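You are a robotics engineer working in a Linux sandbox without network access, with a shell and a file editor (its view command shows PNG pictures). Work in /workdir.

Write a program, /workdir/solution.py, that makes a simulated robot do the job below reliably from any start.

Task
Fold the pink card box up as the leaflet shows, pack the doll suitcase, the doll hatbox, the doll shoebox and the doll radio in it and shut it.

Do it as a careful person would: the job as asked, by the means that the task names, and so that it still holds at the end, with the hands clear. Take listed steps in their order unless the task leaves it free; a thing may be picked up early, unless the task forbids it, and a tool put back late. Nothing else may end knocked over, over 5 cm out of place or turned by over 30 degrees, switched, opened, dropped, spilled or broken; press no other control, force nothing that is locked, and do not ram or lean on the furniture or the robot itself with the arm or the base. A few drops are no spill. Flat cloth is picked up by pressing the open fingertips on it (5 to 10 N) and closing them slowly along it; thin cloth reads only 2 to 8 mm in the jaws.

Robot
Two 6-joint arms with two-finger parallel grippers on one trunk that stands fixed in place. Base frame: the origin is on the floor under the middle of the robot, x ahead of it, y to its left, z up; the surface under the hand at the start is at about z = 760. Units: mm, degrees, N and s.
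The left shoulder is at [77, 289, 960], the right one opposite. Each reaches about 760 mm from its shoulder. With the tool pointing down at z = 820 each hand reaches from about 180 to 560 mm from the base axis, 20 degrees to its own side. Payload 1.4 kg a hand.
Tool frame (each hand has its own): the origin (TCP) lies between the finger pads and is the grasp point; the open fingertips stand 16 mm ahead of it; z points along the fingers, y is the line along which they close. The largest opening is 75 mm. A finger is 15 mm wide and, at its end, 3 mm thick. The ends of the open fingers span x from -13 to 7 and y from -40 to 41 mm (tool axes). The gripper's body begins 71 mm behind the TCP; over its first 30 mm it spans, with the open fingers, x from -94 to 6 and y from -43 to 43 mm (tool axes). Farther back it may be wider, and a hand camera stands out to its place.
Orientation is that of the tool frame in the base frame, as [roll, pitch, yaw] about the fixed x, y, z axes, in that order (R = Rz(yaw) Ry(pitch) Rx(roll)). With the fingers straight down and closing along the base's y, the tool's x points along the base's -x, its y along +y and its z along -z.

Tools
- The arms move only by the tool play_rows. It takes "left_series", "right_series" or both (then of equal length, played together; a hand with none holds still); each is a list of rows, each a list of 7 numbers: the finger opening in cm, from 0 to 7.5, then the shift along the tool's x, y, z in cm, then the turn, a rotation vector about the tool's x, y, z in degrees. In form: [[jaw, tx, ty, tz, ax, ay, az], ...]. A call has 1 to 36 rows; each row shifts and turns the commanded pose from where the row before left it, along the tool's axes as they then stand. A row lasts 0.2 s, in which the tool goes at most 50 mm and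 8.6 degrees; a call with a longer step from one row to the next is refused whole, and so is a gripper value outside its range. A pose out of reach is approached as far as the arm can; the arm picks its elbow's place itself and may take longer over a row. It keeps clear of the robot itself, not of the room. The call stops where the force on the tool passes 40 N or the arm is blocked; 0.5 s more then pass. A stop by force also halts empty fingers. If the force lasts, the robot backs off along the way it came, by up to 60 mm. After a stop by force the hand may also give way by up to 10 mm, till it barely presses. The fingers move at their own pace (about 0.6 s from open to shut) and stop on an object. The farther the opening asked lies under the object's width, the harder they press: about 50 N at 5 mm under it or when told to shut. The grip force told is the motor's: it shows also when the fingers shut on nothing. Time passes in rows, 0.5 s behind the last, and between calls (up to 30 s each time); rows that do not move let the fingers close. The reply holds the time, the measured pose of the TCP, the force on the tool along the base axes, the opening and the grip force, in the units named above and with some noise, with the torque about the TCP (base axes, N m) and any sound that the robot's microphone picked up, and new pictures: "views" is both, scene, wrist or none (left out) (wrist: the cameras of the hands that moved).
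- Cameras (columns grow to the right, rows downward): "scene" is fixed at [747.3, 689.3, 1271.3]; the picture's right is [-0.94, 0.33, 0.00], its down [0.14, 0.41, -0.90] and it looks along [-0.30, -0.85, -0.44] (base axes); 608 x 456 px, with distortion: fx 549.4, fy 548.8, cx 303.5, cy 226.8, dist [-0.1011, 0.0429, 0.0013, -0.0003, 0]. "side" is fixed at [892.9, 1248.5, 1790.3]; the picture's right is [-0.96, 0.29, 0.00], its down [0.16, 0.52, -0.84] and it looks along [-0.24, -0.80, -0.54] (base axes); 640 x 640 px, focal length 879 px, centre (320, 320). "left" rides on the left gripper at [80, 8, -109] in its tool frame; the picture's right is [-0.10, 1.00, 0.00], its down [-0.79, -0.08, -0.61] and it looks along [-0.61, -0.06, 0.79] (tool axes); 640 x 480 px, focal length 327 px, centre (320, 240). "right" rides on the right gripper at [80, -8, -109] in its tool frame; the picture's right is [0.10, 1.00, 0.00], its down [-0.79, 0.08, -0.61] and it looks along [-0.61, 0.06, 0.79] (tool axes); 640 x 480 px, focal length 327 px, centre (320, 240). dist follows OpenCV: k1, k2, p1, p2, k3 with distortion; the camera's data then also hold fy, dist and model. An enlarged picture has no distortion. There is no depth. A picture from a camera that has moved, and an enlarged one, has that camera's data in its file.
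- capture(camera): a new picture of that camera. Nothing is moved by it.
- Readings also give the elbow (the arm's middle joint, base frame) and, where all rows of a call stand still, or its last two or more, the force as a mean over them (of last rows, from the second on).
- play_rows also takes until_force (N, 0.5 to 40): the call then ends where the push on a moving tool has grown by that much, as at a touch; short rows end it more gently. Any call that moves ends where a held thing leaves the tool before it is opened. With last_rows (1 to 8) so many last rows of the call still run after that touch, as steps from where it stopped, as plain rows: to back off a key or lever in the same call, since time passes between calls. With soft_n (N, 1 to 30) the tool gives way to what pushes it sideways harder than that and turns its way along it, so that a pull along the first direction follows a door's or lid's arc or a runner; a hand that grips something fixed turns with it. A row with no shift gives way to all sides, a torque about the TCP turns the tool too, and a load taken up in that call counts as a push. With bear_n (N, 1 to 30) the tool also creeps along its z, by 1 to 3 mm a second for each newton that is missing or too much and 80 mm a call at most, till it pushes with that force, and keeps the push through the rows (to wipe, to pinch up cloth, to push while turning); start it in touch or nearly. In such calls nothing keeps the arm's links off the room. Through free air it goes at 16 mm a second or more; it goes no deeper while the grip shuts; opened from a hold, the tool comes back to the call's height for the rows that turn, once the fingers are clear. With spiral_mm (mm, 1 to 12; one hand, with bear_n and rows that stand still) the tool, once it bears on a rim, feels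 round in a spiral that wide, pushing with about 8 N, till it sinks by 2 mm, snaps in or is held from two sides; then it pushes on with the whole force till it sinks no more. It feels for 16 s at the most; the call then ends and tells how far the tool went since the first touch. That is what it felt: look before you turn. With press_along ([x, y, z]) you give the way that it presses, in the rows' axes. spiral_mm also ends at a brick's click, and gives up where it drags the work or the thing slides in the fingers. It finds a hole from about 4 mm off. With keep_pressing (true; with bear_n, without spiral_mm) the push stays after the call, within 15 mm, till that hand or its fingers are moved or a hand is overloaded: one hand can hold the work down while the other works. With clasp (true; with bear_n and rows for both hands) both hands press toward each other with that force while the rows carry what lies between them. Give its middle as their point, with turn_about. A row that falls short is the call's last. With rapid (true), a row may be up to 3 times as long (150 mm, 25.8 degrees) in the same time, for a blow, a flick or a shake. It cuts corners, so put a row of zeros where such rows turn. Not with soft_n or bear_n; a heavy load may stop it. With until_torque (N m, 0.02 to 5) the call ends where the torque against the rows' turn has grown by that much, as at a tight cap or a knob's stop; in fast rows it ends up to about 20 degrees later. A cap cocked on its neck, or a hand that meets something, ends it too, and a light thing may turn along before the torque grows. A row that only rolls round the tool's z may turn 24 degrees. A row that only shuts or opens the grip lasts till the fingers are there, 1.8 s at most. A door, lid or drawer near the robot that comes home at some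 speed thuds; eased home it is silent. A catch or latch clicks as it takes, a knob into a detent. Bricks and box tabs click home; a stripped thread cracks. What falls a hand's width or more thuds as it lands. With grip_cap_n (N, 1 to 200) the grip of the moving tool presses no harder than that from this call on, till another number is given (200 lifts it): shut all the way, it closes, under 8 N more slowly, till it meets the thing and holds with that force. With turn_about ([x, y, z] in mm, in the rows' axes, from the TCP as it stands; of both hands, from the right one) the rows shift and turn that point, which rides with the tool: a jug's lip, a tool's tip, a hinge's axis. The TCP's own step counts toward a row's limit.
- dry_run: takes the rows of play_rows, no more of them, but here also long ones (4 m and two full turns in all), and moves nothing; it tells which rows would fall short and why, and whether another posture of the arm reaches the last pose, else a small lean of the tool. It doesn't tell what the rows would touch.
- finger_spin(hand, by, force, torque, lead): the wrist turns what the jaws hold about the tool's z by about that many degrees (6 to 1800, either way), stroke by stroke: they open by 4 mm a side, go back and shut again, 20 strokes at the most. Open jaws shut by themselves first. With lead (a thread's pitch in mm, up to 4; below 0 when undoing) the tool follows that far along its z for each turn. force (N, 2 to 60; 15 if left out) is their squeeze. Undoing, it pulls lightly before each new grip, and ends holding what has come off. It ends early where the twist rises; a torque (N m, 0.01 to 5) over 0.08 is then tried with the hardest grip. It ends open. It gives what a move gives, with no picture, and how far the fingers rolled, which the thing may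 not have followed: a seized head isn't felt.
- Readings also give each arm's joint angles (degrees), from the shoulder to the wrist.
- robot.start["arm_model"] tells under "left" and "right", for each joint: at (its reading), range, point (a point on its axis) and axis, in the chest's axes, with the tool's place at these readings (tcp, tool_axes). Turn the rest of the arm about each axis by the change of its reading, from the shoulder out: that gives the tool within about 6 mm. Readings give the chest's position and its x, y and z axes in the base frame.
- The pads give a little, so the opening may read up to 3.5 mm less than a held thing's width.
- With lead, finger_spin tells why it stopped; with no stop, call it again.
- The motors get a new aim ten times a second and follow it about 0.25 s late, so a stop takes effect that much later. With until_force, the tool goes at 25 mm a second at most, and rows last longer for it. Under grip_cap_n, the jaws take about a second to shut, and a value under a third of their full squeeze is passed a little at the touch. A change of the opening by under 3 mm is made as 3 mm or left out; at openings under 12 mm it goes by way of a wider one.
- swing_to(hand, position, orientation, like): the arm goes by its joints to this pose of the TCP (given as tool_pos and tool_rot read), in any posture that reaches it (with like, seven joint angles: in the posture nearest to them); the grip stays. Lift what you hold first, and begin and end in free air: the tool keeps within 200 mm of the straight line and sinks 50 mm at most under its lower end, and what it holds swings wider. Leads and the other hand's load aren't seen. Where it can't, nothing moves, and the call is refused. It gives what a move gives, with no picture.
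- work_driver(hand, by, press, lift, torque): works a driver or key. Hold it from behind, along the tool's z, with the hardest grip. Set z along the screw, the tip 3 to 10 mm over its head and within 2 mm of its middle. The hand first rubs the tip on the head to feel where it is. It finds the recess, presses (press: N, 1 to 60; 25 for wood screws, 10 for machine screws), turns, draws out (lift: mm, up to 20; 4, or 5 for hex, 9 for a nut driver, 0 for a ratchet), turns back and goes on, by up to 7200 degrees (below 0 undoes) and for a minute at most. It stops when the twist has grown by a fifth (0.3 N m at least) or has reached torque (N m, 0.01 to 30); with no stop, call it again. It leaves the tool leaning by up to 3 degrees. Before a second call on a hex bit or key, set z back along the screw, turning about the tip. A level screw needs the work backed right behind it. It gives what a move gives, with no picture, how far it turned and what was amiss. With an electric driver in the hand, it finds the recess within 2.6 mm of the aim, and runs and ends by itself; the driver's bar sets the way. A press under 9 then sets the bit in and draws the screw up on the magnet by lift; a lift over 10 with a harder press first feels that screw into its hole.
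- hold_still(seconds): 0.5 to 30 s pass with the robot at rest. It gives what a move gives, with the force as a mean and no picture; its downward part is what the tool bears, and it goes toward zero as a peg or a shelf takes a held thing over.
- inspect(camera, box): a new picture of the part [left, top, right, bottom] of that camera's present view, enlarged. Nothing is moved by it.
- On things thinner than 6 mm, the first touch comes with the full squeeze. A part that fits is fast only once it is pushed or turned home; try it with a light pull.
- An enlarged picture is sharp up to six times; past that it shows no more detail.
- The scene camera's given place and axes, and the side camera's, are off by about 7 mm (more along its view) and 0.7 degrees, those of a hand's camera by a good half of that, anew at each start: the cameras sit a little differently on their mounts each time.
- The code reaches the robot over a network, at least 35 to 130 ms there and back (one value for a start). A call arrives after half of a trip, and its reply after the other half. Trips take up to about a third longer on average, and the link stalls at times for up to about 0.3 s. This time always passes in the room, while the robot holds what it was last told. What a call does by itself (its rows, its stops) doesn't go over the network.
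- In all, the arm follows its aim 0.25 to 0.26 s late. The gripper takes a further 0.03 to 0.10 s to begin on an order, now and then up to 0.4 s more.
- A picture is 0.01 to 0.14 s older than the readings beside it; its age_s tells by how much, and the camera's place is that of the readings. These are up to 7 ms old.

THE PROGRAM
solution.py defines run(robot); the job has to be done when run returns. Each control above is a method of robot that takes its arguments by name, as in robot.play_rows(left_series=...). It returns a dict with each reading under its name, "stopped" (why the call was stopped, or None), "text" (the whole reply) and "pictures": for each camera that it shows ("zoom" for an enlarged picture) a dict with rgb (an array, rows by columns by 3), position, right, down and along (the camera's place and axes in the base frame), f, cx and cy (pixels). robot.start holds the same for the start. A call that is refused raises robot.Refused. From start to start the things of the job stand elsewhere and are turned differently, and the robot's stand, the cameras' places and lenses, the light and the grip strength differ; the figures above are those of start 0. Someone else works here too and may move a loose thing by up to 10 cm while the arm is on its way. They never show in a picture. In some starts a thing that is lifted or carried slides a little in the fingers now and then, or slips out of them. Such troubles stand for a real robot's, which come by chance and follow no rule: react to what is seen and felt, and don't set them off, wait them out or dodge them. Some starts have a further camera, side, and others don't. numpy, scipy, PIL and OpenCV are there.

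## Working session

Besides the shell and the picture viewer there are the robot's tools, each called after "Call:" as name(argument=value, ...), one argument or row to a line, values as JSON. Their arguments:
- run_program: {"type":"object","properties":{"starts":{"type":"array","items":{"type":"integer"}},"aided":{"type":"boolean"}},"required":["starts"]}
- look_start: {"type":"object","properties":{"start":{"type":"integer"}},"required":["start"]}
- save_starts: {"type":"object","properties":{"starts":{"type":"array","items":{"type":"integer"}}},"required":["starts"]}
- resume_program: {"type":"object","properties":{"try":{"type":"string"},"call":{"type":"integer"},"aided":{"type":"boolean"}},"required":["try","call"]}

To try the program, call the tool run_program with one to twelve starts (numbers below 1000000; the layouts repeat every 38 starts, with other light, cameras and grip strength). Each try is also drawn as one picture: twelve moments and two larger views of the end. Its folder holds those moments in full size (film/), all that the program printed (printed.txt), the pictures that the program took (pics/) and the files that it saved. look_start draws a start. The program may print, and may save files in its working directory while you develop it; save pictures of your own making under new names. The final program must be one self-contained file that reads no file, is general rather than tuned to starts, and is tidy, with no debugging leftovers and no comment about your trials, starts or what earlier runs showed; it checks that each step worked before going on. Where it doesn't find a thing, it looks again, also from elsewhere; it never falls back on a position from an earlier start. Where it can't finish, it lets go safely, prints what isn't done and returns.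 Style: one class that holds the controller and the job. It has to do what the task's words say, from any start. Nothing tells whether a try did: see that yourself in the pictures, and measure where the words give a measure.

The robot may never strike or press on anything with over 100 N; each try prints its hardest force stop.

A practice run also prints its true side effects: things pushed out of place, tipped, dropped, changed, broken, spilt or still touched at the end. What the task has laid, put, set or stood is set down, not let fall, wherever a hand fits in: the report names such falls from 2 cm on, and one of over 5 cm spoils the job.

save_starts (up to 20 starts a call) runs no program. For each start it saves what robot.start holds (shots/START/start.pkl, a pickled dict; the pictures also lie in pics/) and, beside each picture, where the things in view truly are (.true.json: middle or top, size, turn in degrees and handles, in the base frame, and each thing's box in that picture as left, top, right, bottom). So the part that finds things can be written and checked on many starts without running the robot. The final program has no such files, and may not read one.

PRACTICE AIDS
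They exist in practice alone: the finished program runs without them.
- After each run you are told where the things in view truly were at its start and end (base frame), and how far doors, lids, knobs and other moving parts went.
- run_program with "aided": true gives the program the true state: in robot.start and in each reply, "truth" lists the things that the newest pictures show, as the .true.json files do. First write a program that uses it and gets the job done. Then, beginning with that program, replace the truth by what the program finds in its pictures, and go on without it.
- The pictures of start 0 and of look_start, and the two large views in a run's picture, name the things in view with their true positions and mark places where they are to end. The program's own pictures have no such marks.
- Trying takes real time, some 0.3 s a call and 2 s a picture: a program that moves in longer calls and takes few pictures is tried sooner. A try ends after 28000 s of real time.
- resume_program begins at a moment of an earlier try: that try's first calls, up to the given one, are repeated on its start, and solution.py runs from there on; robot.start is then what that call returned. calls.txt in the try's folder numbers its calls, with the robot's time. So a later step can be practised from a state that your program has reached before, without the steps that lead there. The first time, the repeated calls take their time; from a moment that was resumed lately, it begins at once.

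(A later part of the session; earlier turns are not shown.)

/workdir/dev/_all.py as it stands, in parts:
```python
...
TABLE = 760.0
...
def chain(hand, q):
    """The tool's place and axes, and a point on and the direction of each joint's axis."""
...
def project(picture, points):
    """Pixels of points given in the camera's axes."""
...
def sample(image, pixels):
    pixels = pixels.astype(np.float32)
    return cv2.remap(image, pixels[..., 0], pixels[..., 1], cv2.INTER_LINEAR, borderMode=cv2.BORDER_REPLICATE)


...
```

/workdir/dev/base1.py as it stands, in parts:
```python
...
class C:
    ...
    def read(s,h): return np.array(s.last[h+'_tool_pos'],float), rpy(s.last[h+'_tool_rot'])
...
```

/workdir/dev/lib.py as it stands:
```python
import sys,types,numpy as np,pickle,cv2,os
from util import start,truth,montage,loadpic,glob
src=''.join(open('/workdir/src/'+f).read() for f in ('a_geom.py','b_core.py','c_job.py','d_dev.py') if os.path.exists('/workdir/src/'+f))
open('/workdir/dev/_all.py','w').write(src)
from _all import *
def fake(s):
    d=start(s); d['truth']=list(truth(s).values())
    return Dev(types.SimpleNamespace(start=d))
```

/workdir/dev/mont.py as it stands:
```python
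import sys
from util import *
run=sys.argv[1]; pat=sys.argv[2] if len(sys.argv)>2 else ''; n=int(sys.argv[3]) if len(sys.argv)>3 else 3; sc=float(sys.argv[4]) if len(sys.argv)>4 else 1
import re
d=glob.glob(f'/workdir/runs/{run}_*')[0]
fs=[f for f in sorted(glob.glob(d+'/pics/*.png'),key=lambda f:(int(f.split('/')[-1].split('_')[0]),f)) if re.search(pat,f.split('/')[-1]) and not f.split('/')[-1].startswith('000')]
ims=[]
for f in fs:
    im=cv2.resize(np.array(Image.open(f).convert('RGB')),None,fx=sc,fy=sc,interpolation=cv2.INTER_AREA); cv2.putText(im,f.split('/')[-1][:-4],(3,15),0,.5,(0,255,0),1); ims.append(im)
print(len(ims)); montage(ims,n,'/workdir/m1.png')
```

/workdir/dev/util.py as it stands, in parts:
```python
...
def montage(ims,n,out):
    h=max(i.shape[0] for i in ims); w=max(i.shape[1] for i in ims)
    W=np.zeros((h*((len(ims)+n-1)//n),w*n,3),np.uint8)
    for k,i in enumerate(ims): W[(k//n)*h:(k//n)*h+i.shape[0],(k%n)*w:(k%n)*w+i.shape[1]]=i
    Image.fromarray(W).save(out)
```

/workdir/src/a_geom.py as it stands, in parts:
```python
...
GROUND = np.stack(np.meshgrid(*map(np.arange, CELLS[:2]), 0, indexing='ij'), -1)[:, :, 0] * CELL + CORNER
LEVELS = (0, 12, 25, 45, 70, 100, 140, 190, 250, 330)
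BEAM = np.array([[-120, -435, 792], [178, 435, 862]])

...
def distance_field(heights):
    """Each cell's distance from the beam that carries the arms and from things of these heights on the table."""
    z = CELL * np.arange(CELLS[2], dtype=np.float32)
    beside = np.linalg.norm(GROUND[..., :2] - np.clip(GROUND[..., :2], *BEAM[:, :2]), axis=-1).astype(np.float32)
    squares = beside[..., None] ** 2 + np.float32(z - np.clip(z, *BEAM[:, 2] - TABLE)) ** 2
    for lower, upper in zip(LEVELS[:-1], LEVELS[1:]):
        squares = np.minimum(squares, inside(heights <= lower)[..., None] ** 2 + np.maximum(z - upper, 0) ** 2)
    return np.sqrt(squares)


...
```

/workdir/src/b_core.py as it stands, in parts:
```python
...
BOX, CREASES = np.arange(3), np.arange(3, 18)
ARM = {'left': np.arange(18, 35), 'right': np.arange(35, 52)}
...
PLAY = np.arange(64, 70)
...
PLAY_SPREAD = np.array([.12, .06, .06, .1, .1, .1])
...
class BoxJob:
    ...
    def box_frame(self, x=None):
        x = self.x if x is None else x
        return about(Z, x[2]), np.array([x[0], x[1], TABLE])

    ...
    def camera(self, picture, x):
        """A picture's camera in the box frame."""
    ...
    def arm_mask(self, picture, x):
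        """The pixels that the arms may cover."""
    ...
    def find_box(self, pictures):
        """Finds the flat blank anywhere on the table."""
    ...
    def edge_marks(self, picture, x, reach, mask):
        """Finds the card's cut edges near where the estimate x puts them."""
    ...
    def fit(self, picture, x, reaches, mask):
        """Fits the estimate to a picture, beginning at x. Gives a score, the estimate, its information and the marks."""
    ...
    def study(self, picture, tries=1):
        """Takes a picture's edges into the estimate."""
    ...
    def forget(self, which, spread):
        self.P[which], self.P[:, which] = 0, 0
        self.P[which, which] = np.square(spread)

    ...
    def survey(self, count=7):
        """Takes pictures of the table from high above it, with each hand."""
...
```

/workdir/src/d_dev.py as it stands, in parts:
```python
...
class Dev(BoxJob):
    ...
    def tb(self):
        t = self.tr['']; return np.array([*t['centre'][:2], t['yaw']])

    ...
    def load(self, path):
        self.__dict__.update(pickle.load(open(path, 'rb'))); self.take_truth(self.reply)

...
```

Call:
run_program(
  starts=[25],
  aided=true,
)

```text
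start 25: the program ran to its end; ended at 81 s after 37 calls; force stops 0; side effects: none; picture: runs/057_start25/film.png
truly, at the start (base frame, mm): pink card box middle [397.0, -119.0, 761.0], turned -125.0 degrees; doll suitcase middle [655.0, 205.0, 773.0], turned 163.0 degrees; pink card box inside top [399.0, -120.0, 763.0], turned -125.0 degrees; doll hatbox middle [569.0, 235.0, 773.0], turned 159.0 degrees; doll shoebox middle [624.0, 125.0, 773.0], turned 152.0 degrees; doll radio middle [539.0, 158.0, 772.0], turned 165.0 degrees; pink card box inner wall middle [275.0, -32.0, 761.0], turned to 0.0 degrees (shut 90.0, open 0.0); pink card box wall top middle [297.0, -48.0, 761.0], turned to -0.0 degrees (shut 90.0, open 0.0); pink card box front wall middle [319.0, -64.0, 761.0], turned to -0.0 degrees (shut 90.0, open 0.0); pink card box right front ear middle [248.0, -161.0, 761.0], turned to -0.0 degrees (shut 90.0, open 0.0); pink card box right side middle [328.0, -217.0, 761.0], turned to 0.0 degrees (shut 90.0, open 0.0); pink card box left front ear middle [387.0, 36.0, 761.0], turned to -0.0 degrees (shut 90.0, open 0.0); pink card box left side middle [467.0, -20.0, 761.0], turned to 0.0 degrees (shut 90.0, open 0.0); pink card box back wall middle [476.0, -174.0, 761.0], turned to -0.0 degrees (shut 90.0, open 0.0); pink card box right back ear middle [406.0, -272.0, 761.0], turned to 0.0 degrees (shut 90.0, open 0.0); small white tray middle [597.0, 180.0, 765.0], turned 159.0 degrees
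truly, at the end (base frame, mm): pink card box middle [397.0, -119.0, 761.0], turned -125.0 degrees; doll suitcase middle [655.0, 205.0, 773.0], turned 163.0 degrees; pink card box inside top [399.0, -120.0, 763.0], turned -125.0 degrees; doll hatbox middle [569.0, 235.0, 773.0], turned 159.0 degrees; doll shoebox middle [624.0, 125.0, 773.0], turned 152.0 degrees; doll radio middle [539.0, 158.0, 772.0], turned 165.0 degrees; red dress doll right arm middle [353.0, -433.0, 876.0], turned to 45.5 degrees (shut 0.0, open 170.0); red dress doll right leg middle [345.0, -404.0, 858.0], turned to 66.0 degrees (shut 0.0, open 90.0); red dress doll head middle [359.0, -458.0, 870.0], turned to 0.3 degrees (shut 0.0, open 50.0); red dress doll middle [355.0, -438.0, 858.0], turned -141.0 degrees; red dress doll left arm middle [339.0, -444.0, 849.0], turned to 44.2 degrees (shut 0.0, open 170.0); toy swing middle [353.0, -424.0, 865.0], turned -125.0 degrees; red dress doll left leg middle [349.0, -403.0, 837.0], turned to 25.0 degrees (shut 0.0, open 90.0); swing seat middle [351.0, -413.0, 829.0], turned to 5.1 degrees (shut 0.0, open 45.0); pink card box right side middle [328.0, -217.0, 761.0], turned to 0.0 degrees (shut 90.0, open 0.0); pink card box right back ear middle [406.0, -272.0, 761.0], turned to 0.0 degrees (shut 90.0, open 0.0)
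truly, parts that move: pink card box inner wall turns from 90 (shut) to 0 (open) degrees: 0 at the start, 0 to 0 on the way, 0 at the end; pink card box wall top turns from 90 (shut) to 0 (open) degrees: -0 at the start, -0 to -0 on the way, -0 at the end; pink card box front wall turns from 90 (shut) to 0 (open) degrees: -0 at the start, -0 to -0 on the way, -0 at the end; pink card box right front ear turns from 90 (shut) to 0 (open) degrees: -0 at the start, -0 to -0 on the way, -0 at the end; pink card box right side turns from 90 (shut) to 0 (open) degrees: 0 at the start, 0 to 0 on the way, 0 at the end; pink card box left front ear turns from 90 (shut) to 0 (open) degrees: -0 at the start, -0 to -0 on the way, -0 at the end; pink card box left side turns from 90 (shut) to 0 (open) degrees: 0 at the start, 0 to 0 on the way, 0 at the end; pink card box back wall turns from 90 (shut) to 0 (open) degrees: -0 at the start, -0 to -0 on the way, -0 at the end
81.0 102.9709985256195 2.546715513
```

Call:
run_program(
  starts=[6,22,3,16,13],
  aided=true,
)

```text
start 6: the program ran to its end; ended at 67 s after 37 calls; force stops 0; side effects: none; picture: runs/058_start6/film.png
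truly, at the start (base frame, mm): pink card box middle [282.0, -190.0, 761.0], turned -137.0 degrees; doll suitcase middle [439.0, 26.0, 773.0], turned -46.0 degrees; pink card box inside top [283.0, -192.0, 763.0], turned -137.0 degrees; doll hatbox middle [501.0, -41.0, 773.0], turned -50.0 degrees; doll shoebox middle [505.0, 82.0, 773.0], turned -57.0 degrees; doll radio middle [564.0, 11.0, 772.0], turned -44.0 degrees; pink card box front wall middle [217.0, -120.0, 761.0], turned to -0.0 degrees (shut 90.0, open 0.0); pink card box left side middle [371.0, -109.0, 761.0], turned to 0.0 degrees (shut 90.0, open 0.0); pink card box wall top middle [199.0, -100.0, 761.0], turned to -0.0 degrees (shut 90.0, open 0.0); pink card box back wall middle [347.0, -261.0, 761.0], turned to -0.0 degrees (shut 90.0, open 0.0); pink card box left front ear middle [305.0, -37.0, 761.0], turned to -0.0 degrees (shut 90.0, open 0.0); pink card box inner wall middle [181.0, -80.0, 761.0], turned to -0.0 degrees (shut 90.0, open 0.0); pink card box left back ear middle [435.0, -179.0, 761.0], turned to 0.0 degrees (shut 90.0, open 0.0); pink card box right side middle [193.0, -272.0, 761.0], turned to 0.0 degrees (shut 90.0, open 0.0); pink card box right front ear middle [128.0, -200.0, 761.0], turned to -0.0 degrees (shut 90.0, open 0.0); pink card box right back ear middle [258.0, -342.0, 761.0], turned to 0.0 degrees (shut 90.0, open 0.0)
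truly, at the end (base frame, mm): pink card box middle [282.0, -190.0, 761.0], turned -137.0 degrees; doll suitcase middle [439.0, 26.0, 773.0], turned -46.0 degrees; pink card box inside top [283.0, -192.0, 763.0], turned -137.0 degrees; doll hatbox middle [501.0, -41.0, 773.0], turned -50.0 degrees; doll shoebox middle [505.0, 82.0, 773.0], turned -57.0 degrees; doll radio middle [564.0, 11.0, 772.0], turned -44.0 degrees; red dress doll right leg middle [310.0, -510.0, 858.0], turned to 66.0 degrees (shut 0.0, open 90.0); red dress doll right arm middle [317.0, -539.0, 876.0], turned to 45.5 degrees (shut 0.0, open 170.0); red dress doll left leg middle [314.0, -509.0, 837.0], turned to 25.0 degrees (shut 0.0, open 90.0); red dress doll middle [320.0, -544.0, 858.0], turned -141.0 degrees; toy swing middle [318.0, -530.0, 865.0], turned -125.0 degrees; red dress doll head middle [323.0, -564.0, 870.0], turned to 0.3 degrees (shut 0.0, open 50.0); swing seat middle [315.0, -519.0, 829.0], turned to 5.1 degrees (shut 0.0, open 45.0); red dress doll left arm middle [304.0, -550.0, 849.0], turned to 44.2 degrees (shut 0.0, open 170.0); pink card box right back ear middle [258.0, -342.0, 761.0], turned to 0.0 degrees (shut 90.0, open 0.0); pink card box right lid wing middle [329.0, -404.0, 761.0], turned to 0.0 degrees (shut 90.0, open 0.0)
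truly, parts that move: pink card box front wall turns from 90 (shut) to 0 (open) degrees: -0 at the start, -0 to -0 on the way, -0 at the end; pink card box left side turns from 90 (shut) to 0 (open) degrees: 0 at the start, 0 to 0 on the way, 0 at the end; pink card box wall top turns from 90 (shut) to 0 (open) degrees: -0 at the start, -0 to -0 on the way, -0 at the end; pink card box back wall turns from 90 (shut) to 0 (open) degrees: -0 at the start, -0 to -0 on the way, -0 at the end; pink card box left front ear turns from 90 (shut) to 0 (open) degrees: -0 at the start, -0 to -0 on the way, -0 at the end; pink card box inner wall turns from 90 (shut) to 0 (open) degrees: -0 at the start, -0 to -0 on the way, -0 at the end; pink card box left back ear turns from 90 (shut) to 0 (open) degrees: 0 at the start, 0 to 0 on the way, 0 at the end; pink card box right side turns from 90 (shut) to 0 (open) degrees: 0 at the start, 0 to 0 on the way, 0 at the end
   !! 26 ["left hand out of reach, approached as far as the arm can: row 7 (row 7: the arm would meet the robot's body; short by 12.0 mm and 2.0 degrees)", 'the left forearm leant on something, up to 10 N']
   !! 28 ["left hand out of reach, approached as far as the arm can: row 1 (row 1: the arm would meet the robot's body; short by 9.0 mm and 3.0 degrees)", 'the left forearm leant on something, up to 9 N']
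   !! 30 ["left hand out of reach, approached as far as the arm can: row 1 (row 1: the arm would meet the robot's body; short by 13.0 mm and 1.0 degrees)", 'the left forearm leant on something, up to 9 N']
   !! 32 ['the left forearm leant on something, up to 9 N']
67.0 93.0194799900055 2.570787345

start 22: the program ran to its end; ended at 81 s after 37 calls; force stops 0; side effects: none; picture: runs/058_start22/film.png
truly, at the start (base frame, mm): pink card box middle [421.0, -183.0, 761.0], turned -120.0 degrees; doll suitcase middle [630.0, 100.0, 773.0], turned -37.0 degrees; pink card box inside top [422.0, -184.0, 763.0], turned -120.0 degrees; doll hatbox middle [702.0, 43.0, 773.0], turned -41.0 degrees; doll shoebox middle [686.0, 165.0, 773.0], turned -48.0 degrees; doll radio middle [756.0, 104.0, 772.0], turned -35.0 degrees; pink card box wall top middle [314.0, -122.0, 761.0], turned to -0.0 degrees (shut 90.0, open 0.0); pink card box inner wall middle [291.0, -108.0, 761.0], turned to 0.0 degrees (shut 90.0, open 0.0); pink card box front wall middle [338.0, -135.0, 761.0], turned to -0.0 degrees (shut 90.0, open 0.0); pink card box right front ear middle [276.0, -239.0, 761.0], turned to -0.0 degrees (shut 90.0, open 0.0); pink card box left front ear middle [397.0, -30.0, 761.0], turned to -0.0 degrees (shut 90.0, open 0.0); pink card box right side middle [361.0, -288.0, 761.0], turned to 0.0 degrees (shut 90.0, open 0.0); pink card box left side middle [481.0, -78.0, 761.0], turned to 0.0 degrees (shut 90.0, open 0.0); pink card box back wall middle [504.0, -231.0, 761.0], turned to -0.0 degrees (shut 90.0, open 0.0); pink card box right back ear middle [443.0, -335.0, 761.0], turned to 0.0 degrees (shut 90.0, open 0.0); pink card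 box left back ear middle [564.0, -126.0, 761.0], turned to 0.0 degrees (shut 90.0, open 0.0)
truly, at the end (base frame, mm): pink card box middle [421.0, -183.0, 761.0], turned -120.0 degrees; doll suitcase middle [630.0, 100.0, 773.0], turned -37.0 degrees; pink card box inside top [422.0, -184.0, 763.0], turned -120.0 degrees; doll hatbox middle [702.0, 43.0, 773.0], turned -41.0 degrees; doll shoebox middle [686.0, 165.0, 773.0], turned -48.0 degrees; doll radio middle [756.0, 104.0, 772.0], turned -35.0 degrees; red dress doll right leg middle [416.0, -474.0, 858.0], turned to 66.0 degrees (shut 0.0, open 90.0); red dress doll right arm middle [423.0, -504.0, 876.0], turned to 45.5 degrees (shut 0.0, open 170.0); red dress doll left leg middle [420.0, -474.0, 837.0], turned to 25.0 degrees (shut 0.0, open 90.0); red dress doll middle [426.0, -508.0, 858.0], turned -141.0 degrees; toy swing middle [424.0, -495.0, 865.0], turned -125.0 degrees; red dress doll head middle [429.0, -529.0, 870.0], turned to 0.3 degrees (shut 0.0, open 50.0); red dress doll left arm middle [410.0, -514.0, 849.0], turned to 44.2 degrees (shut 0.0, open 170.0); swing seat middle [421.0, -483.0, 829.0], turned to 5.1 degrees (shut 0.0, open 45.0); pink card box right side middle [361.0, -288.0, 761.0], turned to 0.0 degrees (shut 90.0, open 0.0); pink card box right front ear middle [276.0, -239.0, 761.0], turned to -0.0 degrees (shut 90.0, open 0.0)
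truly, parts that move: pink card box wall top turns from 90 (shut) to 0 (open) degrees: -0 at the start, -0 to -0 on the way, -0 at the end; pink card box inner wall turns from 90 (shut) to 0 (open) degrees: 0 at the start, 0 to 0 on the way, 0 at the end; pink card box front wall turns from 90 (shut) to 0 (open) degrees: -0 at the start, -0 to -0 on the way, -0 at the end; pink card box right front ear turns from 90 (shut) to 0 (open) degrees: -0 at the start, -0 to -0 on the way, -0 at the end; pink card box left front ear turns from 90 (shut) to 0 (open) degrees: -0 at the start, -0 to -0 on the way, -0 at the end; pink card box right side turns from 90 (shut) to 0 (open) degrees: 0 at the start, 0 to 0 on the way, 0 at the end; pink card box left side turns from 90 (shut) to 0 (open) degrees: 0 at the start, 0 to 0 on the way, 0 at the end; pink card box back wall turns from 90 (shut) to 0 (open) degrees: -0 at the start, -0 to -0 on the way, -0 at the end
   !! 32 ["left hand out of reach, approached as far as the arm can: row 19 (row 19: the arm would meet the robot's body; short by 8.0 mm and 2.0 degrees)"]
80.5 99.04922533035278 2.699492152

start 3: the program ran to its end; ended at 85 s after 37 calls; force stops 0; side effects: none; picture: runs/058_start3/film.png
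truly, at the start (base frame, mm): pink card box middle [504.0, -202.0, 761.0], turned -94.0 degrees; doll suitcase middle [458.0, 75.0, 773.0], turned 60.0 degrees; pink card box inside top [506.0, -202.0, 763.0], turned -94.0 degrees; doll hatbox middle [506.0, 153.0, 773.0], turned 56.0 degrees; doll shoebox middle [387.0, 123.0, 773.0], turned 49.0 degrees; doll radio middle [438.0, 199.0, 772.0], turned 62.0 degrees; pink card box wall top middle [381.0, -193.0, 761.0], turned to -0.0 degrees (shut 90.0, open 0.0); pink card box inner wall middle [355.0, -191.0, 761.0], turned to 0.0 degrees (shut 90.0, open 0.0); pink card box front wall middle [409.0, -195.0, 761.0], turned to -0.0 degrees (shut 90.0, open 0.0); pink card box right front ear middle [398.0, -315.0, 761.0], turned to -0.0 degrees (shut 90.0, open 0.0); pink card box left front ear middle [416.0, -74.0, 761.0], turned to -0.0 degrees (shut 90.0, open 0.0); pink card box right side middle [495.0, -322.0, 761.0], turned to 0.0 degrees (shut 90.0, open 0.0); small white tray middle [447.0, 138.0, 765.0], turned 56.0 degrees; pink card box left side middle [513.0, -82.0, 761.0], turned to 0.0 degrees (shut 90.0, open 0.0); pink card box back wall middle [600.0, -209.0, 761.0], turned to -0.0 degrees (shut 90.0, open 0.0); pink card box right back ear middle [590.0, -329.0, 761.0], turned to 0.0 degrees (shut 90.0, open 0.0)
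truly, at the end (base frame, mm): pink card box middle [504.0, -202.0, 761.0], turned -94.0 degrees; doll suitcase middle [458.0, 75.0, 773.0], turned 60.0 degrees; pink card box inside top [506.0, -202.0, 763.0], turned -94.0 degrees; doll hatbox middle [506.0, 153.0, 773.0], turned 56.0 degrees; doll shoebox middle [387.0, 123.0, 773.0], turned 49.0 degrees; doll radio middle [438.0, 199.0, 772.0], turned 62.0 degrees; pink card box right front ear middle [398.0, -315.0, 761.0], turned to -0.0 degrees (shut 90.0, open 0.0); pink card box inner wall middle [355.0, -191.0, 761.0], turned to 0.0 degrees (shut 90.0, open 0.0); pink card box wall top middle [381.0, -193.0, 761.0], turned to -0.0 degrees (shut 90.0, open 0.0); pink card box front wall middle [409.0, -195.0, 761.0], turned to -0.0 degrees (shut 90.0, open 0.0); pink card box right side middle [495.0, -322.0, 761.0], turned to 0.0 degrees (shut 90.0, open 0.0); small white tray middle [447.0, 138.0, 765.0], turned 56.0 degrees
truly, parts that move: pink card box wall top turns from 90 (shut) to 0 (open) degrees: -0 at the start, -0 to -0 on the way, -0 at the end; pink card box inner wall turns from 90 (shut) to 0 (open) degrees: 0 at the start, 0 to 0 on the way, 0 at the end; pink card box front wall turns from 90 (shut) to 0 (open) degrees: -0 at the start, -0 to -0 on the way, -0 at the end; pink card box right front ear turns from 90 (shut) to 0 (open) degrees: -0 at the start, -0 to -0 on the way, -0 at the end; pink card box left front ear turns from 90 (shut) to 0 (open) degrees: -0 at the start, -0 to -0 on the way, -0 at the end; pink card box right side turns from 90 (shut) to 0 (open) degrees: 0 at the start, 0 to 0 on the way, 0 at the end; pink card box left side turns from 90 (shut) to 0 (open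) degrees: 0 at the start, 0 to 0 on the way, 0 at the end; pink card box back wall turns from 90 (shut) to 0 (open) degrees: -0 at the start, -0 to -0 on the way, -0 at the end
84.8 104.56714415550232 2.844690196

start 16: the program ran to its end; ended at 90 s after 38 calls; force stops 0; side effects: none; picture: runs/058_start16/film.png
truly, at the start (base frame, mm): pink card box middle [486.0, -212.0, 761.0], turned -103.0 degrees; doll suitcase middle [535.0, 246.0, 773.0], turned -158.0 degrees; pink card box inside top [487.0, -212.0, 763.0], turned -103.0 degrees; doll hatbox middle [449.0, 215.0, 773.0], turned -162.0 degrees; doll shoebox middle [561.0, 164.0, 773.0], turned -169.0 degrees; doll radio middle [474.0, 137.0, 772.0], turned -156.0 degrees; pink card box inner wall middle [339.0, -179.0, 761.0], turned to -0.0 degrees (shut 90.0, open 0.0); pink card box wall top middle [365.0, -185.0, 761.0], turned to -0.0 degrees (shut 90.0, open 0.0); pink card box left front ear middle [417.0, -73.0, 761.0], turned to -0.0 degrees (shut 90.0, open 0.0); pink card box front wall middle [392.0, -191.0, 761.0], turned to -0.0 degrees (shut 90.0, open 0.0); small white tray middle [505.0, 190.0, 765.0], turned -162.0 degrees; pink card box left side middle [512.0, -94.0, 761.0], turned to 0.0 degrees (shut 90.0, open 0.0); pink card box right front ear middle [364.0, -308.0, 761.0], turned to -0.0 degrees (shut 90.0, open 0.0); pink card box right side middle [459.0, -330.0, 761.0], turned to 0.0 degrees (shut 90.0, open 0.0); pink card box left back ear middle [605.0, -115.0, 761.0], turned to 0.0 degrees (shut 90.0, open 0.0); pink card box back wall middle [579.0, -233.0, 761.0], turned to -0.0 degrees (shut 90.0, open 0.0)
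truly, at the end (base frame, mm): pink card box middle [486.0, -212.0, 761.0], turned -103.0 degrees; doll suitcase middle [535.0, 246.0, 773.0], turned -158.0 degrees; pink card box inside top [487.0, -212.0, 763.0], turned -103.0 degrees; doll hatbox middle [449.0, 215.0, 773.0], turned -162.0 degrees; doll shoebox middle [561.0, 164.0, 773.0], turned -169.0 degrees; doll radio middle [474.0, 137.0, 772.0], turned -156.0 degrees; pink card box right front ear middle [364.0, -308.0, 761.0], turned to -0.0 degrees (shut 90.0, open 0.0); pink card box inner wall middle [339.0, -179.0, 761.0], turned to -0.0 degrees (shut 90.0, open 0.0); pink card box wall top middle [365.0, -185.0, 761.0], turned to -0.0 degrees (shut 90.0, open 0.0); pink card box right side middle [459.0, -330.0, 761.0], turned to 0.0 degrees (shut 90.0, open 0.0); pink card box front wall middle [392.0, -191.0, 761.0], turned to -0.0 degrees (shut 90.0, open 0.0); pink card box right back ear middle [552.0, -350.0, 761.0], turned to 0.0 degrees (shut 90.0, open 0.0)
truly, parts that move: pink card box inner wall turns from 90 (shut) to 0 (open) degrees: -0 at the start, -0 to -0 on the way, -0 at the end; pink card box wall top turns from 90 (shut) to 0 (open) degrees: -0 at the start, -0 to -0 on the way, -0 at the end; pink card box left front ear turns from 90 (shut) to 0 (open) degrees: -0 at the start, -0 to -0 on the way, -0 at the end; pink card box front wall turns from 90 (shut) to 0 (open) degrees: -0 at the start, -0 to -0 on the way, -0 at the end; pink card box left side turns from 90 (shut) to 0 (open) degrees: 0 at the start, 0 to 0 on the way, 0 at the end; pink card box right front ear turns from 90 (shut) to 0 (open) degrees: -0 at the start, -0 to -0 on the way, -0 at the end; pink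 card box right side turns from 90 (shut) to 0 (open) degrees: 0 at the start, 0 to 0 on the way, 0 at the end; pink card box left back ear turns from 90 (shut) to 0 (open) degrees: 0 at the start, 0 to 0 on the way, 0 at the end
   !! 31 ['the left forearm leant on something, up to 6 N']
   !! 33 ['the left forearm leant on something, up to 6 N']
89.9 109.97061729431152 2.634269762

start 13: the program ran to its end; ended at 78 s after 38 calls; force stops 0; side effects: none; picture: runs/058_start13/film.png
truly, at the start (base frame, mm): pink card box middle [301.0, -158.0, 761.0], turned -128.0 degrees; doll suitcase middle [543.0, 121.0, 773.0], turned 148.0 degrees; pink card box inside top [302.0, -159.0, 763.0], turned -128.0 degrees; doll hatbox middle [466.0, 171.0, 773.0], turned 144.0 degrees; doll shoebox middle [493.0, 51.0, 773.0], turned 137.0 degrees; doll radio middle [418.0, 104.0, 772.0], turned 150.0 degrees; pink card box front wall middle [225.0, -99.0, 761.0], turned to -0.0 degrees (shut 90.0, open 0.0); pink card box left side middle [375.0, -63.0, 761.0], turned to 0.0 degrees (shut 90.0, open 0.0); pink card box wall top middle [204.0, -82.0, 761.0], turned to -0.0 degrees (shut 90.0, open 0.0); pink card box left front ear middle [298.0, -3.0, 761.0], turned to -0.0 degrees (shut 90.0, open 0.0); pink card box back wall middle [376.0, -217.0, 761.0], turned to -0.0 degrees (shut 90.0, open 0.0); pink card box inner wall middle [183.0, -65.0, 761.0], turned to 0.0 degrees (shut 90.0, open 0.0); pink card box left back ear middle [450.0, -122.0, 761.0], turned to 0.0 degrees (shut 90.0, open 0.0); pink card box right side middle [226.0, -253.0, 761.0], turned to 0.0 degrees (shut 90.0, open 0.0); pink card box right front ear middle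 [150.0, -193.0, 761.0], turned to -0.0 degrees (shut 90.0, open 0.0); pink card box right back ear middle [301.0, -311.0, 761.0], turned to 0.0 degrees (shut 90.0, open 0.0)
truly, at the end (base frame, mm): pink card box middle [301.0, -158.0, 761.0], turned -128.0 degrees; doll suitcase middle [543.0, 121.0, 773.0], turned 148.0 degrees; pink card box inside top [302.0, -159.0, 763.0], turned -128.0 degrees; doll hatbox middle [466.0, 171.0, 773.0], turned 144.0 degrees; doll shoebox middle [493.0, 51.0, 773.0], turned 137.0 degrees; doll radio middle [418.0, 104.0, 772.0], turned 150.0 degrees; red dress doll right leg middle [239.0, -510.0, 858.0], turned to 66.0 degrees (shut 0.0, open 90.0); red dress doll right arm middle [247.0, -539.0, 876.0], turned to 45.5 degrees (shut 0.0, open 170.0); red dress doll left leg middle [243.0, -509.0, 837.0], turned to 25.0 degrees (shut 0.0, open 90.0); red dress doll middle [249.0, -544.0, 858.0], turned -141.0 degrees; toy swing middle [247.0, -530.0, 865.0], turned -125.0 degrees; red dress doll head middle [253.0, -564.0, 870.0], turned to 0.3 degrees (shut 0.0, open 50.0); swing seat middle [245.0, -519.0, 829.0], turned to 5.1 degrees (shut 0.0, open 45.0); red dress doll left arm middle [233.0, -550.0, 849.0], turned to 44.2 degrees (shut 0.0, open 170.0); pink card box right back ear middle [301.0, -311.0, 761.0], turned to 0.0 degrees (shut 90.0, open 0.0); pink card box right lid wing middle [382.0, -361.0, 761.0], turned to 0.0 degrees (shut 90.0, open 0.0)
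truly, parts that move: pink card box front wall turns from 90 (shut) to 0 (open) degrees: -0 at the start, -0 to -0 on the way, -0 at the end; pink card box left side turns from 90 (shut) to 0 (open) degrees: 0 at the start, 0 to 0 on the way, 0 at the end; pink card box wall top turns from 90 (shut) to 0 (open) degrees: -0 at the start, -0 to -0 on the way, -0 at the end; pink card box left front ear turns from 90 (shut) to 0 (open) degrees: -0 at the start, -0 to -0 on the way, -0 at the end; pink card box back wall turns from 90 (shut) to 0 (open) degrees: -0 at the start, -0 to -0 on the way, -0 at the end; pink card box inner wall turns from 90 (shut) to 0 (open) degrees: 0 at the start, 0 to 0 on the way, 0 at the end; pink card box left back ear turns from 90 (shut) to 0 (open) degrees: 0 at the start, 0 to 0 on the way, 0 at the end; pink card box right side turns from 90 (shut) to 0 (open) degrees: 0 at the start, 0 to 0 on the way, 0 at the end
77.5 101.77333164215088 2.574542146
```

```bash
cd /workdir/dev; python mont.py 057 'left|right' 4 .62
```

```text
14
```

View /workdir/m1.png

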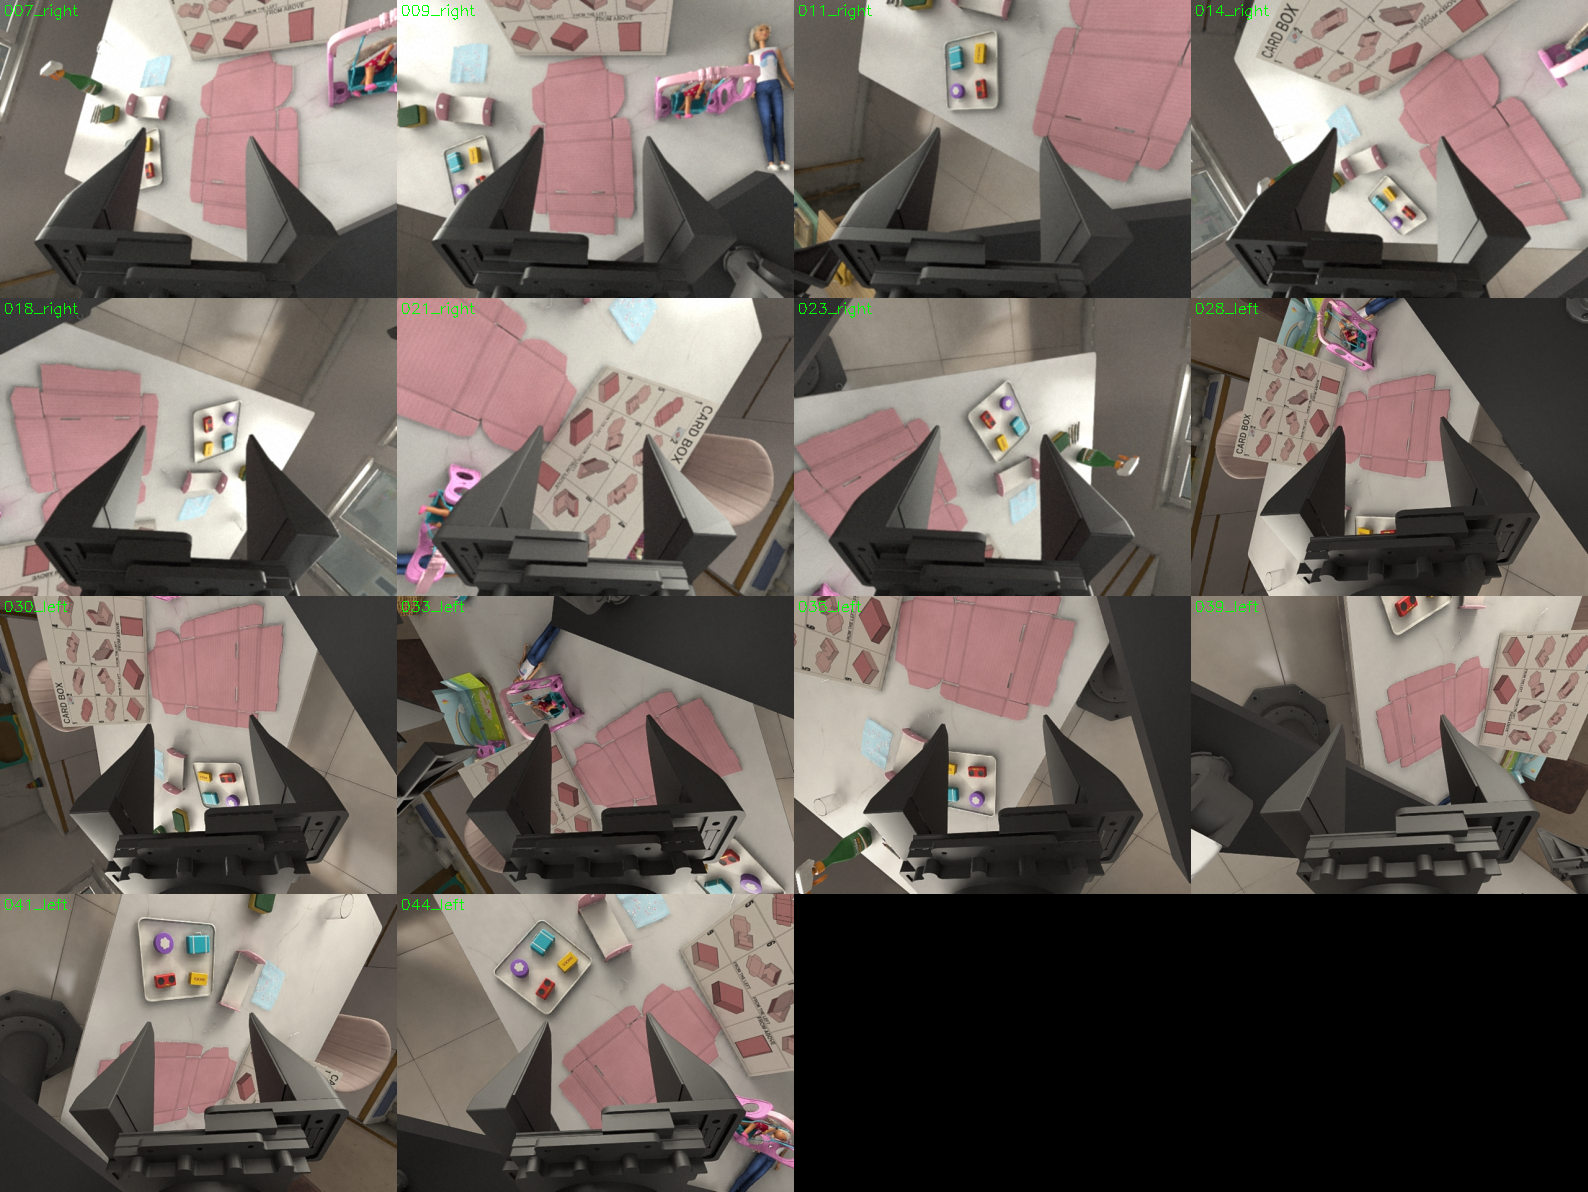

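```bash
cd /workdir/dev; cat > t49.py <<'E'
from lib import *
for s in (6,22,16):
    d=pickle.load(open(f'/workdir/runs/058_start{s}/survey.pkl','rb'))
    print(s)
    for p in d['pics'][7:14]:
        q=p['joints']['left']; pl,ax,pts,dirs=chain('left',q); print('  ',q,pl,'elbow',pts[2],'wrist',pts[4])
E
python t49.py; cat ../runs/058_start6/calls.txt | tail -22; ls ../runs/058_start6/film
```

```text
6
   [ 49.4 -39.2 108.4  77.1  94.2 -89.8] [ 227.5  190.7 1110.7] elbow [ -35.6  411.5 1164.6] wrist [ 126.3  222.6 1246.1]
   [  44.7   -2.4   84.7   58.    95.6 -106.3] [ 387.8   57.6 1142.8] elbow [  66.4  293.7 1223.8] wrist [ 266.8   95.3 1259.1]
   [ 85.   13.1  64.6  80.2 118.6 -97.1] [ 211.2  -74.6 1145.5] elbow [  67.   220.5 1217.1] wrist [  89.1  -33.  1259.4]
   [ 93.8  15.5  66.1  71.2 134.7 -76.8] [ 181.3  -98.2 1160.8] elbow [  54.   209.6 1214.4] wrist [  36.3  -57.2 1243.7]
   [ 93.8  15.5  66.1  71.2 134.7 -76.9] [ 181.3  -98.3 1160.8] elbow [  54.   209.6 1214.4] wrist [  36.3  -57.2 1243.7]
   [ 93.8  15.5  66.1  71.2 134.7 -76.9] [ 181.3  -98.3 1160.8] elbow [  54.   209.6 1214.4] wrist [  36.3  -57.2 1243.7]
   [  85.    28.3   57.2   48.3  113.  -110.4] [ 210.3 -236.5 1136.5] elbow [  72.7  155.4 1192.4] wrist [  98.2 -136.4 1220.3]
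22
   [ 16.2 -27.  114.1  76.3  44.7  51.9] [ 177.1  117.5 1100.4] elbow [ -35.9  327.9 1195.2] wrist [ 216.5  254.5 1196.6]
   [ 66.3 -24.5 103.9  62.1  70.4 108.7] [  88.    -0.3 1143.5] elbow [  24.   381.9 1200.2] wrist [ 134.9  129.3 1246.4]
   [ 23.2 -12.4  88.   77.3  72.4  80.4] [ 280.4  105.8 1138.2] elbow [  26.3  314.5 1217.8] wrist [ 261.7  213.6 1271. ]
   [ 51.8 -34.9 112.   73.7 110.5 -86.6] [ 259.7  206.9 1101.3] elbow [ -21.   403.  1176.5] wrist [ 140.7  197.5 1225.1]
   [ 83.4   6.7  76.1  72.3 126.2 -91.2] [ 234.7  -46.1 1147.5] elbow [  65.8  249.5 1222.2] wrist [  96.5  -15.4 1245.3]
   [  29.9   20.4   53.2   74.6   98.1 -109.1] [ 495.3  124.2 1143.9] elbow [ 157.1  244.2 1207.4] wrist [ 380.   116.  1271.3]
   [ 95.7  17.8  60.1  70.9 117.7 -87.4] [ 132.9 -139.4 1148.6] elbow [  50.   199.8 1211.4] wrist [  23.6  -64.2 1258.1]
16
   [  0.8 -16.2 104.6  79.8  39.4  76.5] [ 267.3  141.4 1134.8] elbow [   6.4  300.7 1213.5] wrist [ 264.7  297.1 1207.9]
   [ 47.   -4.   85.7  70.2  60.7 108.5] [ 206.6  -29.9 1149.5] elbow [  61.1  298.8 1223.4] wrist [ 244.3  102.4 1252.8]
   [20.   9.4 72.8 59.8 70.  95.9] [ 434.1   59.5 1146.3] elbow [ 119.3  278.4 1220.5] wrist [ 382.6  182.6 1254.8]
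   [ 55.6 -35.4 104.9  79.4 123.4 -65.1] [ 252.4  240.  1144.2] elbow [ -15.1  409.7 1175.2] wrist [ 124.3  206.1 1253.8]
   [  71.6   32.3   38.4   75.8  109.1 -103.7] [ 308.1 -145.5 1145.4] elbow [ 110.8  147.2 1183.1] wrist [ 190.5  -92.2 1259. ]
   [ 89.4  23.5  67.7  41.2 135.8 -89.2] [ 215.  -186.4 1149.7] elbow [  61.3  174.7 1202.1] wrist [  64.5 -126.1 1207.1]
   [ 45.7  18.2  59.2  69.5 115.  -79.1] [ 441.6   65.6 1145.3] elbow [ 131.6  226.7 1210.8] wrist [ 317.6   36.  1260.8]
16 32.5 s capture
17 34.9 s play_rows
18 35.0 s capture
19 40.0 s play_rows
20 46.7 s play_rows
21 46.8 s capture
22 49.5 s play_rows
23 49.6 s capture
24 51.8 s play_rows
25 51.9 s capture
26 53.9 s play_rows
27 54.0 s capture
28 54.9 s play_rows
29 55.0 s capture
30 55.8 s play_rows
31 55.9 s capture
32 57.7 s play_rows
33 57.8 s capture
34 65.6 s play_rows
35 67.0 s play_rows
36 67.1 s capture
37 67.2 s capture
00_0s.png
01_6s.png
02_11s.png
03_17s.png
04_28s.png
05_35s.png
06_47s.png
07_52s.png
08_58s.png
09_66s.png
10_67s.png
11_67s.png
```

```bash
cd /workdir/dev; python -c "
from util import *
ims=[np.array(Image.open(f'/workdir/runs/058_start6/film/{n}.png').convert('RGB')) for n in ('07_52s','08_58s')]
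print(ims[0].shape); montage(ims,2,'/workdir/m1.png')"
```

```text
(400, 640, 3)
```

View /workdir/m1.png

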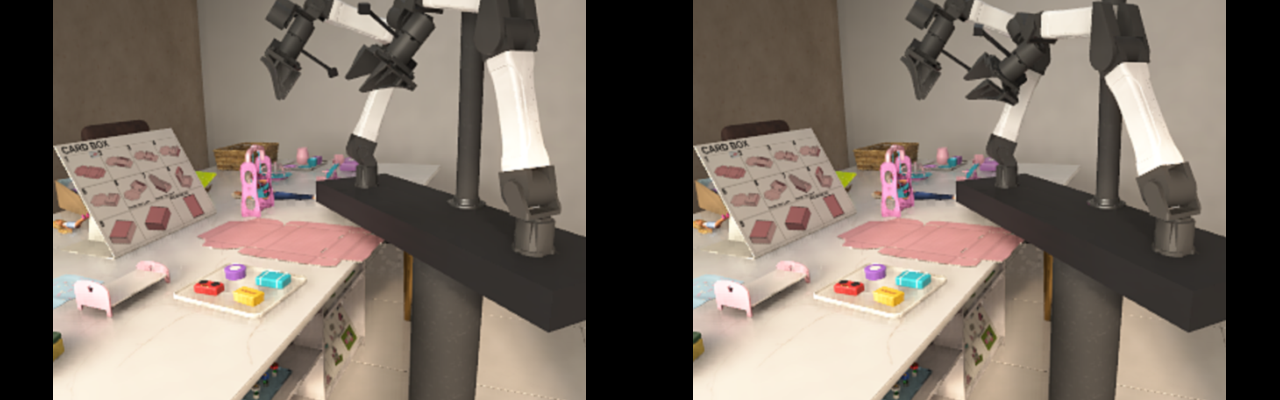

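```bash
cd /workdir/src; python - <<'E'
s=open('a_geom.py').read()
s=s.replace("BEAM = np.array([[-120, -435, 792], [178, 435, 862]])","BEAM, MAST = np.array([[-120, -435, 792], [178, 435, 862]]), 45")
s=s.replace('''"""Each cell's distance from the beam that carries the arms and from things of these heights on the table."""''','''"""Each cell's distance from the robot's beam and mast and from things of these heights on the table."""''')
s=s.replace("""    for lower, upper in zip(LEVELS[:-1], LEVELS[1:]):
""","""    squares = np.minimum(squares, np.float32(np.linalg.norm(GROUND[..., :2], axis=-1, keepdims=True) - MAST).clip(0) ** 2)
    for lower, upper in zip(LEVELS[:-1], LEVELS[1:]):
""")
open('a_geom.py','w').write(s)
E
cd ../dev; cat > sv.py <<'E'
from lib import *
import time
RUNS={25:'057',6:'058',22:'058',3:'058',16:'058',13:'058'}
def survey(s):
    d=pickle.load(open(f'/workdir/runs/{RUNS[s]}_start{s}/survey.pkl','rb'))
    c=fake(s); c.x=d['x'].copy(); c.white=d['white']; c.tr=d['tr']
    def fat(p):
        p=dict(p); p['rgb']=cv2.imdecode(p['rgb'],1); p['image']=cv2.GaussianBlur(p['rgb'].astype(np.float32),(0,0),.6)/c.white[p['name']]; return p
    return c,[fat(p) for p in d['first']],[fat(p) for p in d['pics']]
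E
cat > t50.py <<'E'
from sv import *
for s in RUNS:
    c,first,pics=survey(s); t=time.time()
    print(s,'found',c.x[BOX]-c.tb(),end=' ')
    c.find_box([p for p in first+pics if p['name']!='side']); print('again',c.x[BOX]-c.tb(),f'{time.time()-t:.1f}s')
    al=[p for p in pics+first if p['name']!='side']
    def seen(p):
        m=c.edge_marks(p,c.x,10,c.arm_mask(p,c.x)); return 0 if m is None else len(m['sought'])
    al.sort(key=lambda p:-seen(p)-1000*(p['name']=='scene'))
    out=[]
    for p in al:
        m=BoxJob.study(c,p,6)
        out.append(p['name'][0]+('-' if m is None else f"{(abs(m['misses'])<.7).sum()}/{len(m['sought'])}"))
    print('   ',' '.join(out),'box',c.x[BOX]-c.tb(),f'{time.time()-t:.1f}s')
    print('   ',c.x[ARM['left']],'\n   ',c.x[ARM['right']])
E
python t50.py
```

```text
25 found [ -0.5  -4.5 360.5] again [ -7.8 -11.5 360.5] 2.7s
    s361/433 s357/433 l395/420 l333/385 l304/353 r334/375 r307/347 r312/365 l317/334 l264/315 r292/319 l261/283 r287/312 l184/240 r220/237 r191/220 l212/224 r211/268 box [  1.7  -1.2 360.5] 9.9s
    [ -0.5   0.2  -0.9   1.1   2.3  -0.6  -0.6   1.8 -10.5  -0.2  -0.2   0.   -2.5  -8.8  -3.6   0.2  -0.4] 
    [ 1.1  0.3 -0.4 -1.5  1.3  1.2  1.6 -4.7 -2.9 -0.  -0.3  0.1 -3.7 -5.1  0.7 -0.1 -0.3]
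6 found [  9.   -8.7 362. ] again [ 21.7   4.  357.5] 2.9s
    s294/434 s294/434 l308/412 l331/410 l339/378 l341/378 l342/378 r265/337 l267/322 r291/336 r223/318 r211/356 r158/305 r186/285 l189/251 r164/244 r54/205 l- box [  1.4  -2.6 358.7] 9.8s
    [ 1.2  1.5 -2.  -2.   1.5 -0.1 -1.5  0.   2.2 -0.4  0.4  0.2 -8.3 -0.3 -2.6  0.  -0.3] 
    [-0.7  1.3 -3.2  3.9 -2.   0.8  7.2 -1.3 11.7  0.5 -0.6  0.5  0.8 -7.3  7.4 -0.1 -0.3]
22 found [ -0.3   1.  359.2] again [ 17.   -2.7 358.5] 2.8s
    s348/435 s349/435 r283/394 l306/374 r354/361 r339/370 l316/366 l320/356 l299/333 r297/333 r307/335 r311/330 r216/264 l255/273 r240/257 l218/233 l151/153 l91/93 box [ -2.1   1.1 360.6] 9.7s
    [-0.7  0.8 -1.5  2.7 -0.6 -0.8  2.5 -1.6  3.8 -0.6 -0.3  0.   0.3 -2.2 -5.8  0.2 -0.6] 
    [ 0.4  0.2 -0.2  1.5 -1.2 -2.7  0.4  3.7  0.8 -0.5  0.1  0.3  4.7 -2.4 -1.  -0.2 -0.2]
3 found [ 4.5  5.  -2. ] again [ 13.2  16.5 361.8] 2.6s
    s331/431 s336/431 l268/421 r302/414 r370/402 l359/420 l323/390 r351/397 r304/338 l294/358 l274/347 r318/334 r275/294 l217/248 l247/282 l150/180 r169/212 r158/160 box [ -7.5  -2.5 359. ] 8.9s
    [ 1.2  1.1 -0.4  0.8  1.7  0.5  1.5 -2.8  2.8 -0.2  0.3  0.   0.2  3.7  2.3  0.3 -0.7] 
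    [-0.3  0.3 -0.3  3.5  1.9  2.7  2.6 -0.5  2.8  0.2  0.6 -0.1  4.4  2.1 -2.9 -0.1 -0.2]
16 found [  5.    7.2 359.5] again [  9.  21. 358.] 2.4s
    s367/437 s364/437 r369/399 l375/434 r379/404 r388/413 l308/390 r376/405 r319/355 l277/331 r334/365 r309/323 l296/329 r274/288 l264/288 l176/197 l213/248 l150/185 box [  6.6  -5.5 359. ] 8.7s
    [  1.6   0.3  -0.4  -4.5   1.3  -4.   -2.6   0.4 -10.1  -0.2   0.    0.    0.5   2.8   2.    0.1  -0.4] 
    [-0.8  0.2 -1.1  3.8  1.8 -2.1 -1.8  1.   0.3 -0.1  0.3 -0.2 14.1  7.4 -4.7  0.1 -0. ]
13 found [  3.5  -5.7 360.5] again [  5.5  -1.  357.5] 2.3s
    s333/436 s339/436 l331/408 l286/404 r263/345 l312/336 r303/350 r321/346 r282/342 l154/271 r260/325 l287/331 r213/303 r274/287 l232/278 l214/230 r183/258 l- box [  5.9  -0.8 359.6] 8.1s
    [-0.4  1.  -1.6 -2.9 -1.6  0.9 -0.3  2.7  2.4  0.1 -0.2  0.  -8.8  1.6  0.6  0.4 -0.5] 
    [-0.8  1.  -0.8 -0.3 -1.8 -0.4 -1.5 -1.3 -4.5  0.3 -0.2 -0.1  0.9 -1.5 -0.8 -0.3 -0.7]
```

```bash
cd /workdir/dev; cat > t51.py <<'E'
from sv import *
for s in RUNS:
    c,first,pics=survey(s); t=time.time()
    al=[p for p in pics+first if p['name']!='side']
    def seen(p):
        m=c.edge_marks(p,c.x,10,c.arm_mask(p,c.x)); return 0 if m is None else len(m['sought'])
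    al.sort(key=lambda p:-seen(p)-1000*(p['name']=='scene'))
    for p in al: BoxJob.study(c,p,6)
    out=[]; P=c.P.copy()
    for p in al:
        c.forget(PLAY,PLAY_SPREAD*3); c.x[PLAY]=0; p['mask']=c.arm_mask(p,c.x)
        _,x,_,m=c.fit(p,c.x,(6,3,3),p['mask']); ax,eye=c.camera(p,x); B,o=c.box_frame(); p['axes'],p['eye']=B@ax,B@eye+o
        out.append(p['name'][0]+('-' if m is None else f"{(abs(m['misses'])<.7).sum()}/{len(m['sought'])}"))
    print(s,' '.join(out))
    pickle.dump((c.x,c.P,al,c.tr),open(f'/tmp/cal{s}.pkl','wb'))
E
python t51.py
cat > t52.py <<'E'
from sv import *
s=int(sys.argv[1]); x,P,al,tr=pickle.load(open(f'/tmp/cal{s}.pkl','rb'))
G=np.stack(np.meshgrid(np.arange(100,1000,2.5),np.arange(-700,500,2.5),0,indexing='ij'),-1)[:,:,0]+[0,0,TABLE]
def warp(p,z,img):
    seen=(G+z*Z-p['eye'])@p['axes']; u=project(p,seen)
    ok=(sample(np.pad(1-p['mask'],1),u+1)>0)&(seen[...,2]>50)
    return sample(img,u),ok
ims=[]
W=[warp(p,0,p['image']) for p in al]
A=np.array([np.where(ok[...,None],im,np.nan) for im,ok in W])
med=np.nan_to_num(np.nanmedian(A,0))
ims.append(np.uint8(med.clip(0,255)))
n=np.sum([ok for _,ok in W],0); ims.append(np.uint8(n*14)[...,None].repeat(3,2))
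for k in (3,4,8,9): ims.append(np.uint8(np.nan_to_num(A[k]).clip(0,255)))
montage([i[::-1,::-1] for i in ims],3,'/workdir/m1.png')
E
python t52.py 25 2>/dev/null
```

```text
25 s361/433 s357/433 l390/420 l344/383 l312/334 r334/376 l305/351 r305/347 r304/364 l262/315 r296/319 l262/283 r286/313 l195/239 r215/269 r221/237 r196/220 l211/224
6 s295/434 s293/434 l306/411 l339/414 l337/378 l339/377 l339/377 r271/340 r289/335 r242/318 l264/321 r166/303 r209/344 r206/287 l220/253 r171/244 r125/213 l-
22 s346/435 s346/435 r373/395 l353/376 r339/369 l325/365 r355/362 l300/334 l334/367 r305/335 r296/331 r308/329 l250/270 r215/264 r242/257 l219/233 l152/153 l92/93
3 s334/431 s335/431 l363/421 l339/420 r354/397 r390/416 l326/390 r371/402 r303/337 l296/362 l273/347 r319/334 r280/296 l221/249 l246/282 l150/180 r169/213 r159/161
16 s357/437 s356/437 l377/435 r381/413 r362/398 r381/404 l300/390 r370/405 r317/354 r339/366 l288/334 r309/323 l296/328 r269/288 l269/288 l136/250 l179/197 l161/185
13 s335/436 s338/436 l331/408 l289/404 r265/346 l318/343 r296/346 r281/342 r323/345 l160/271 r260/326 l285/332 r214/303 r276/287 l233/278 r184/259 l213/230 l-
```

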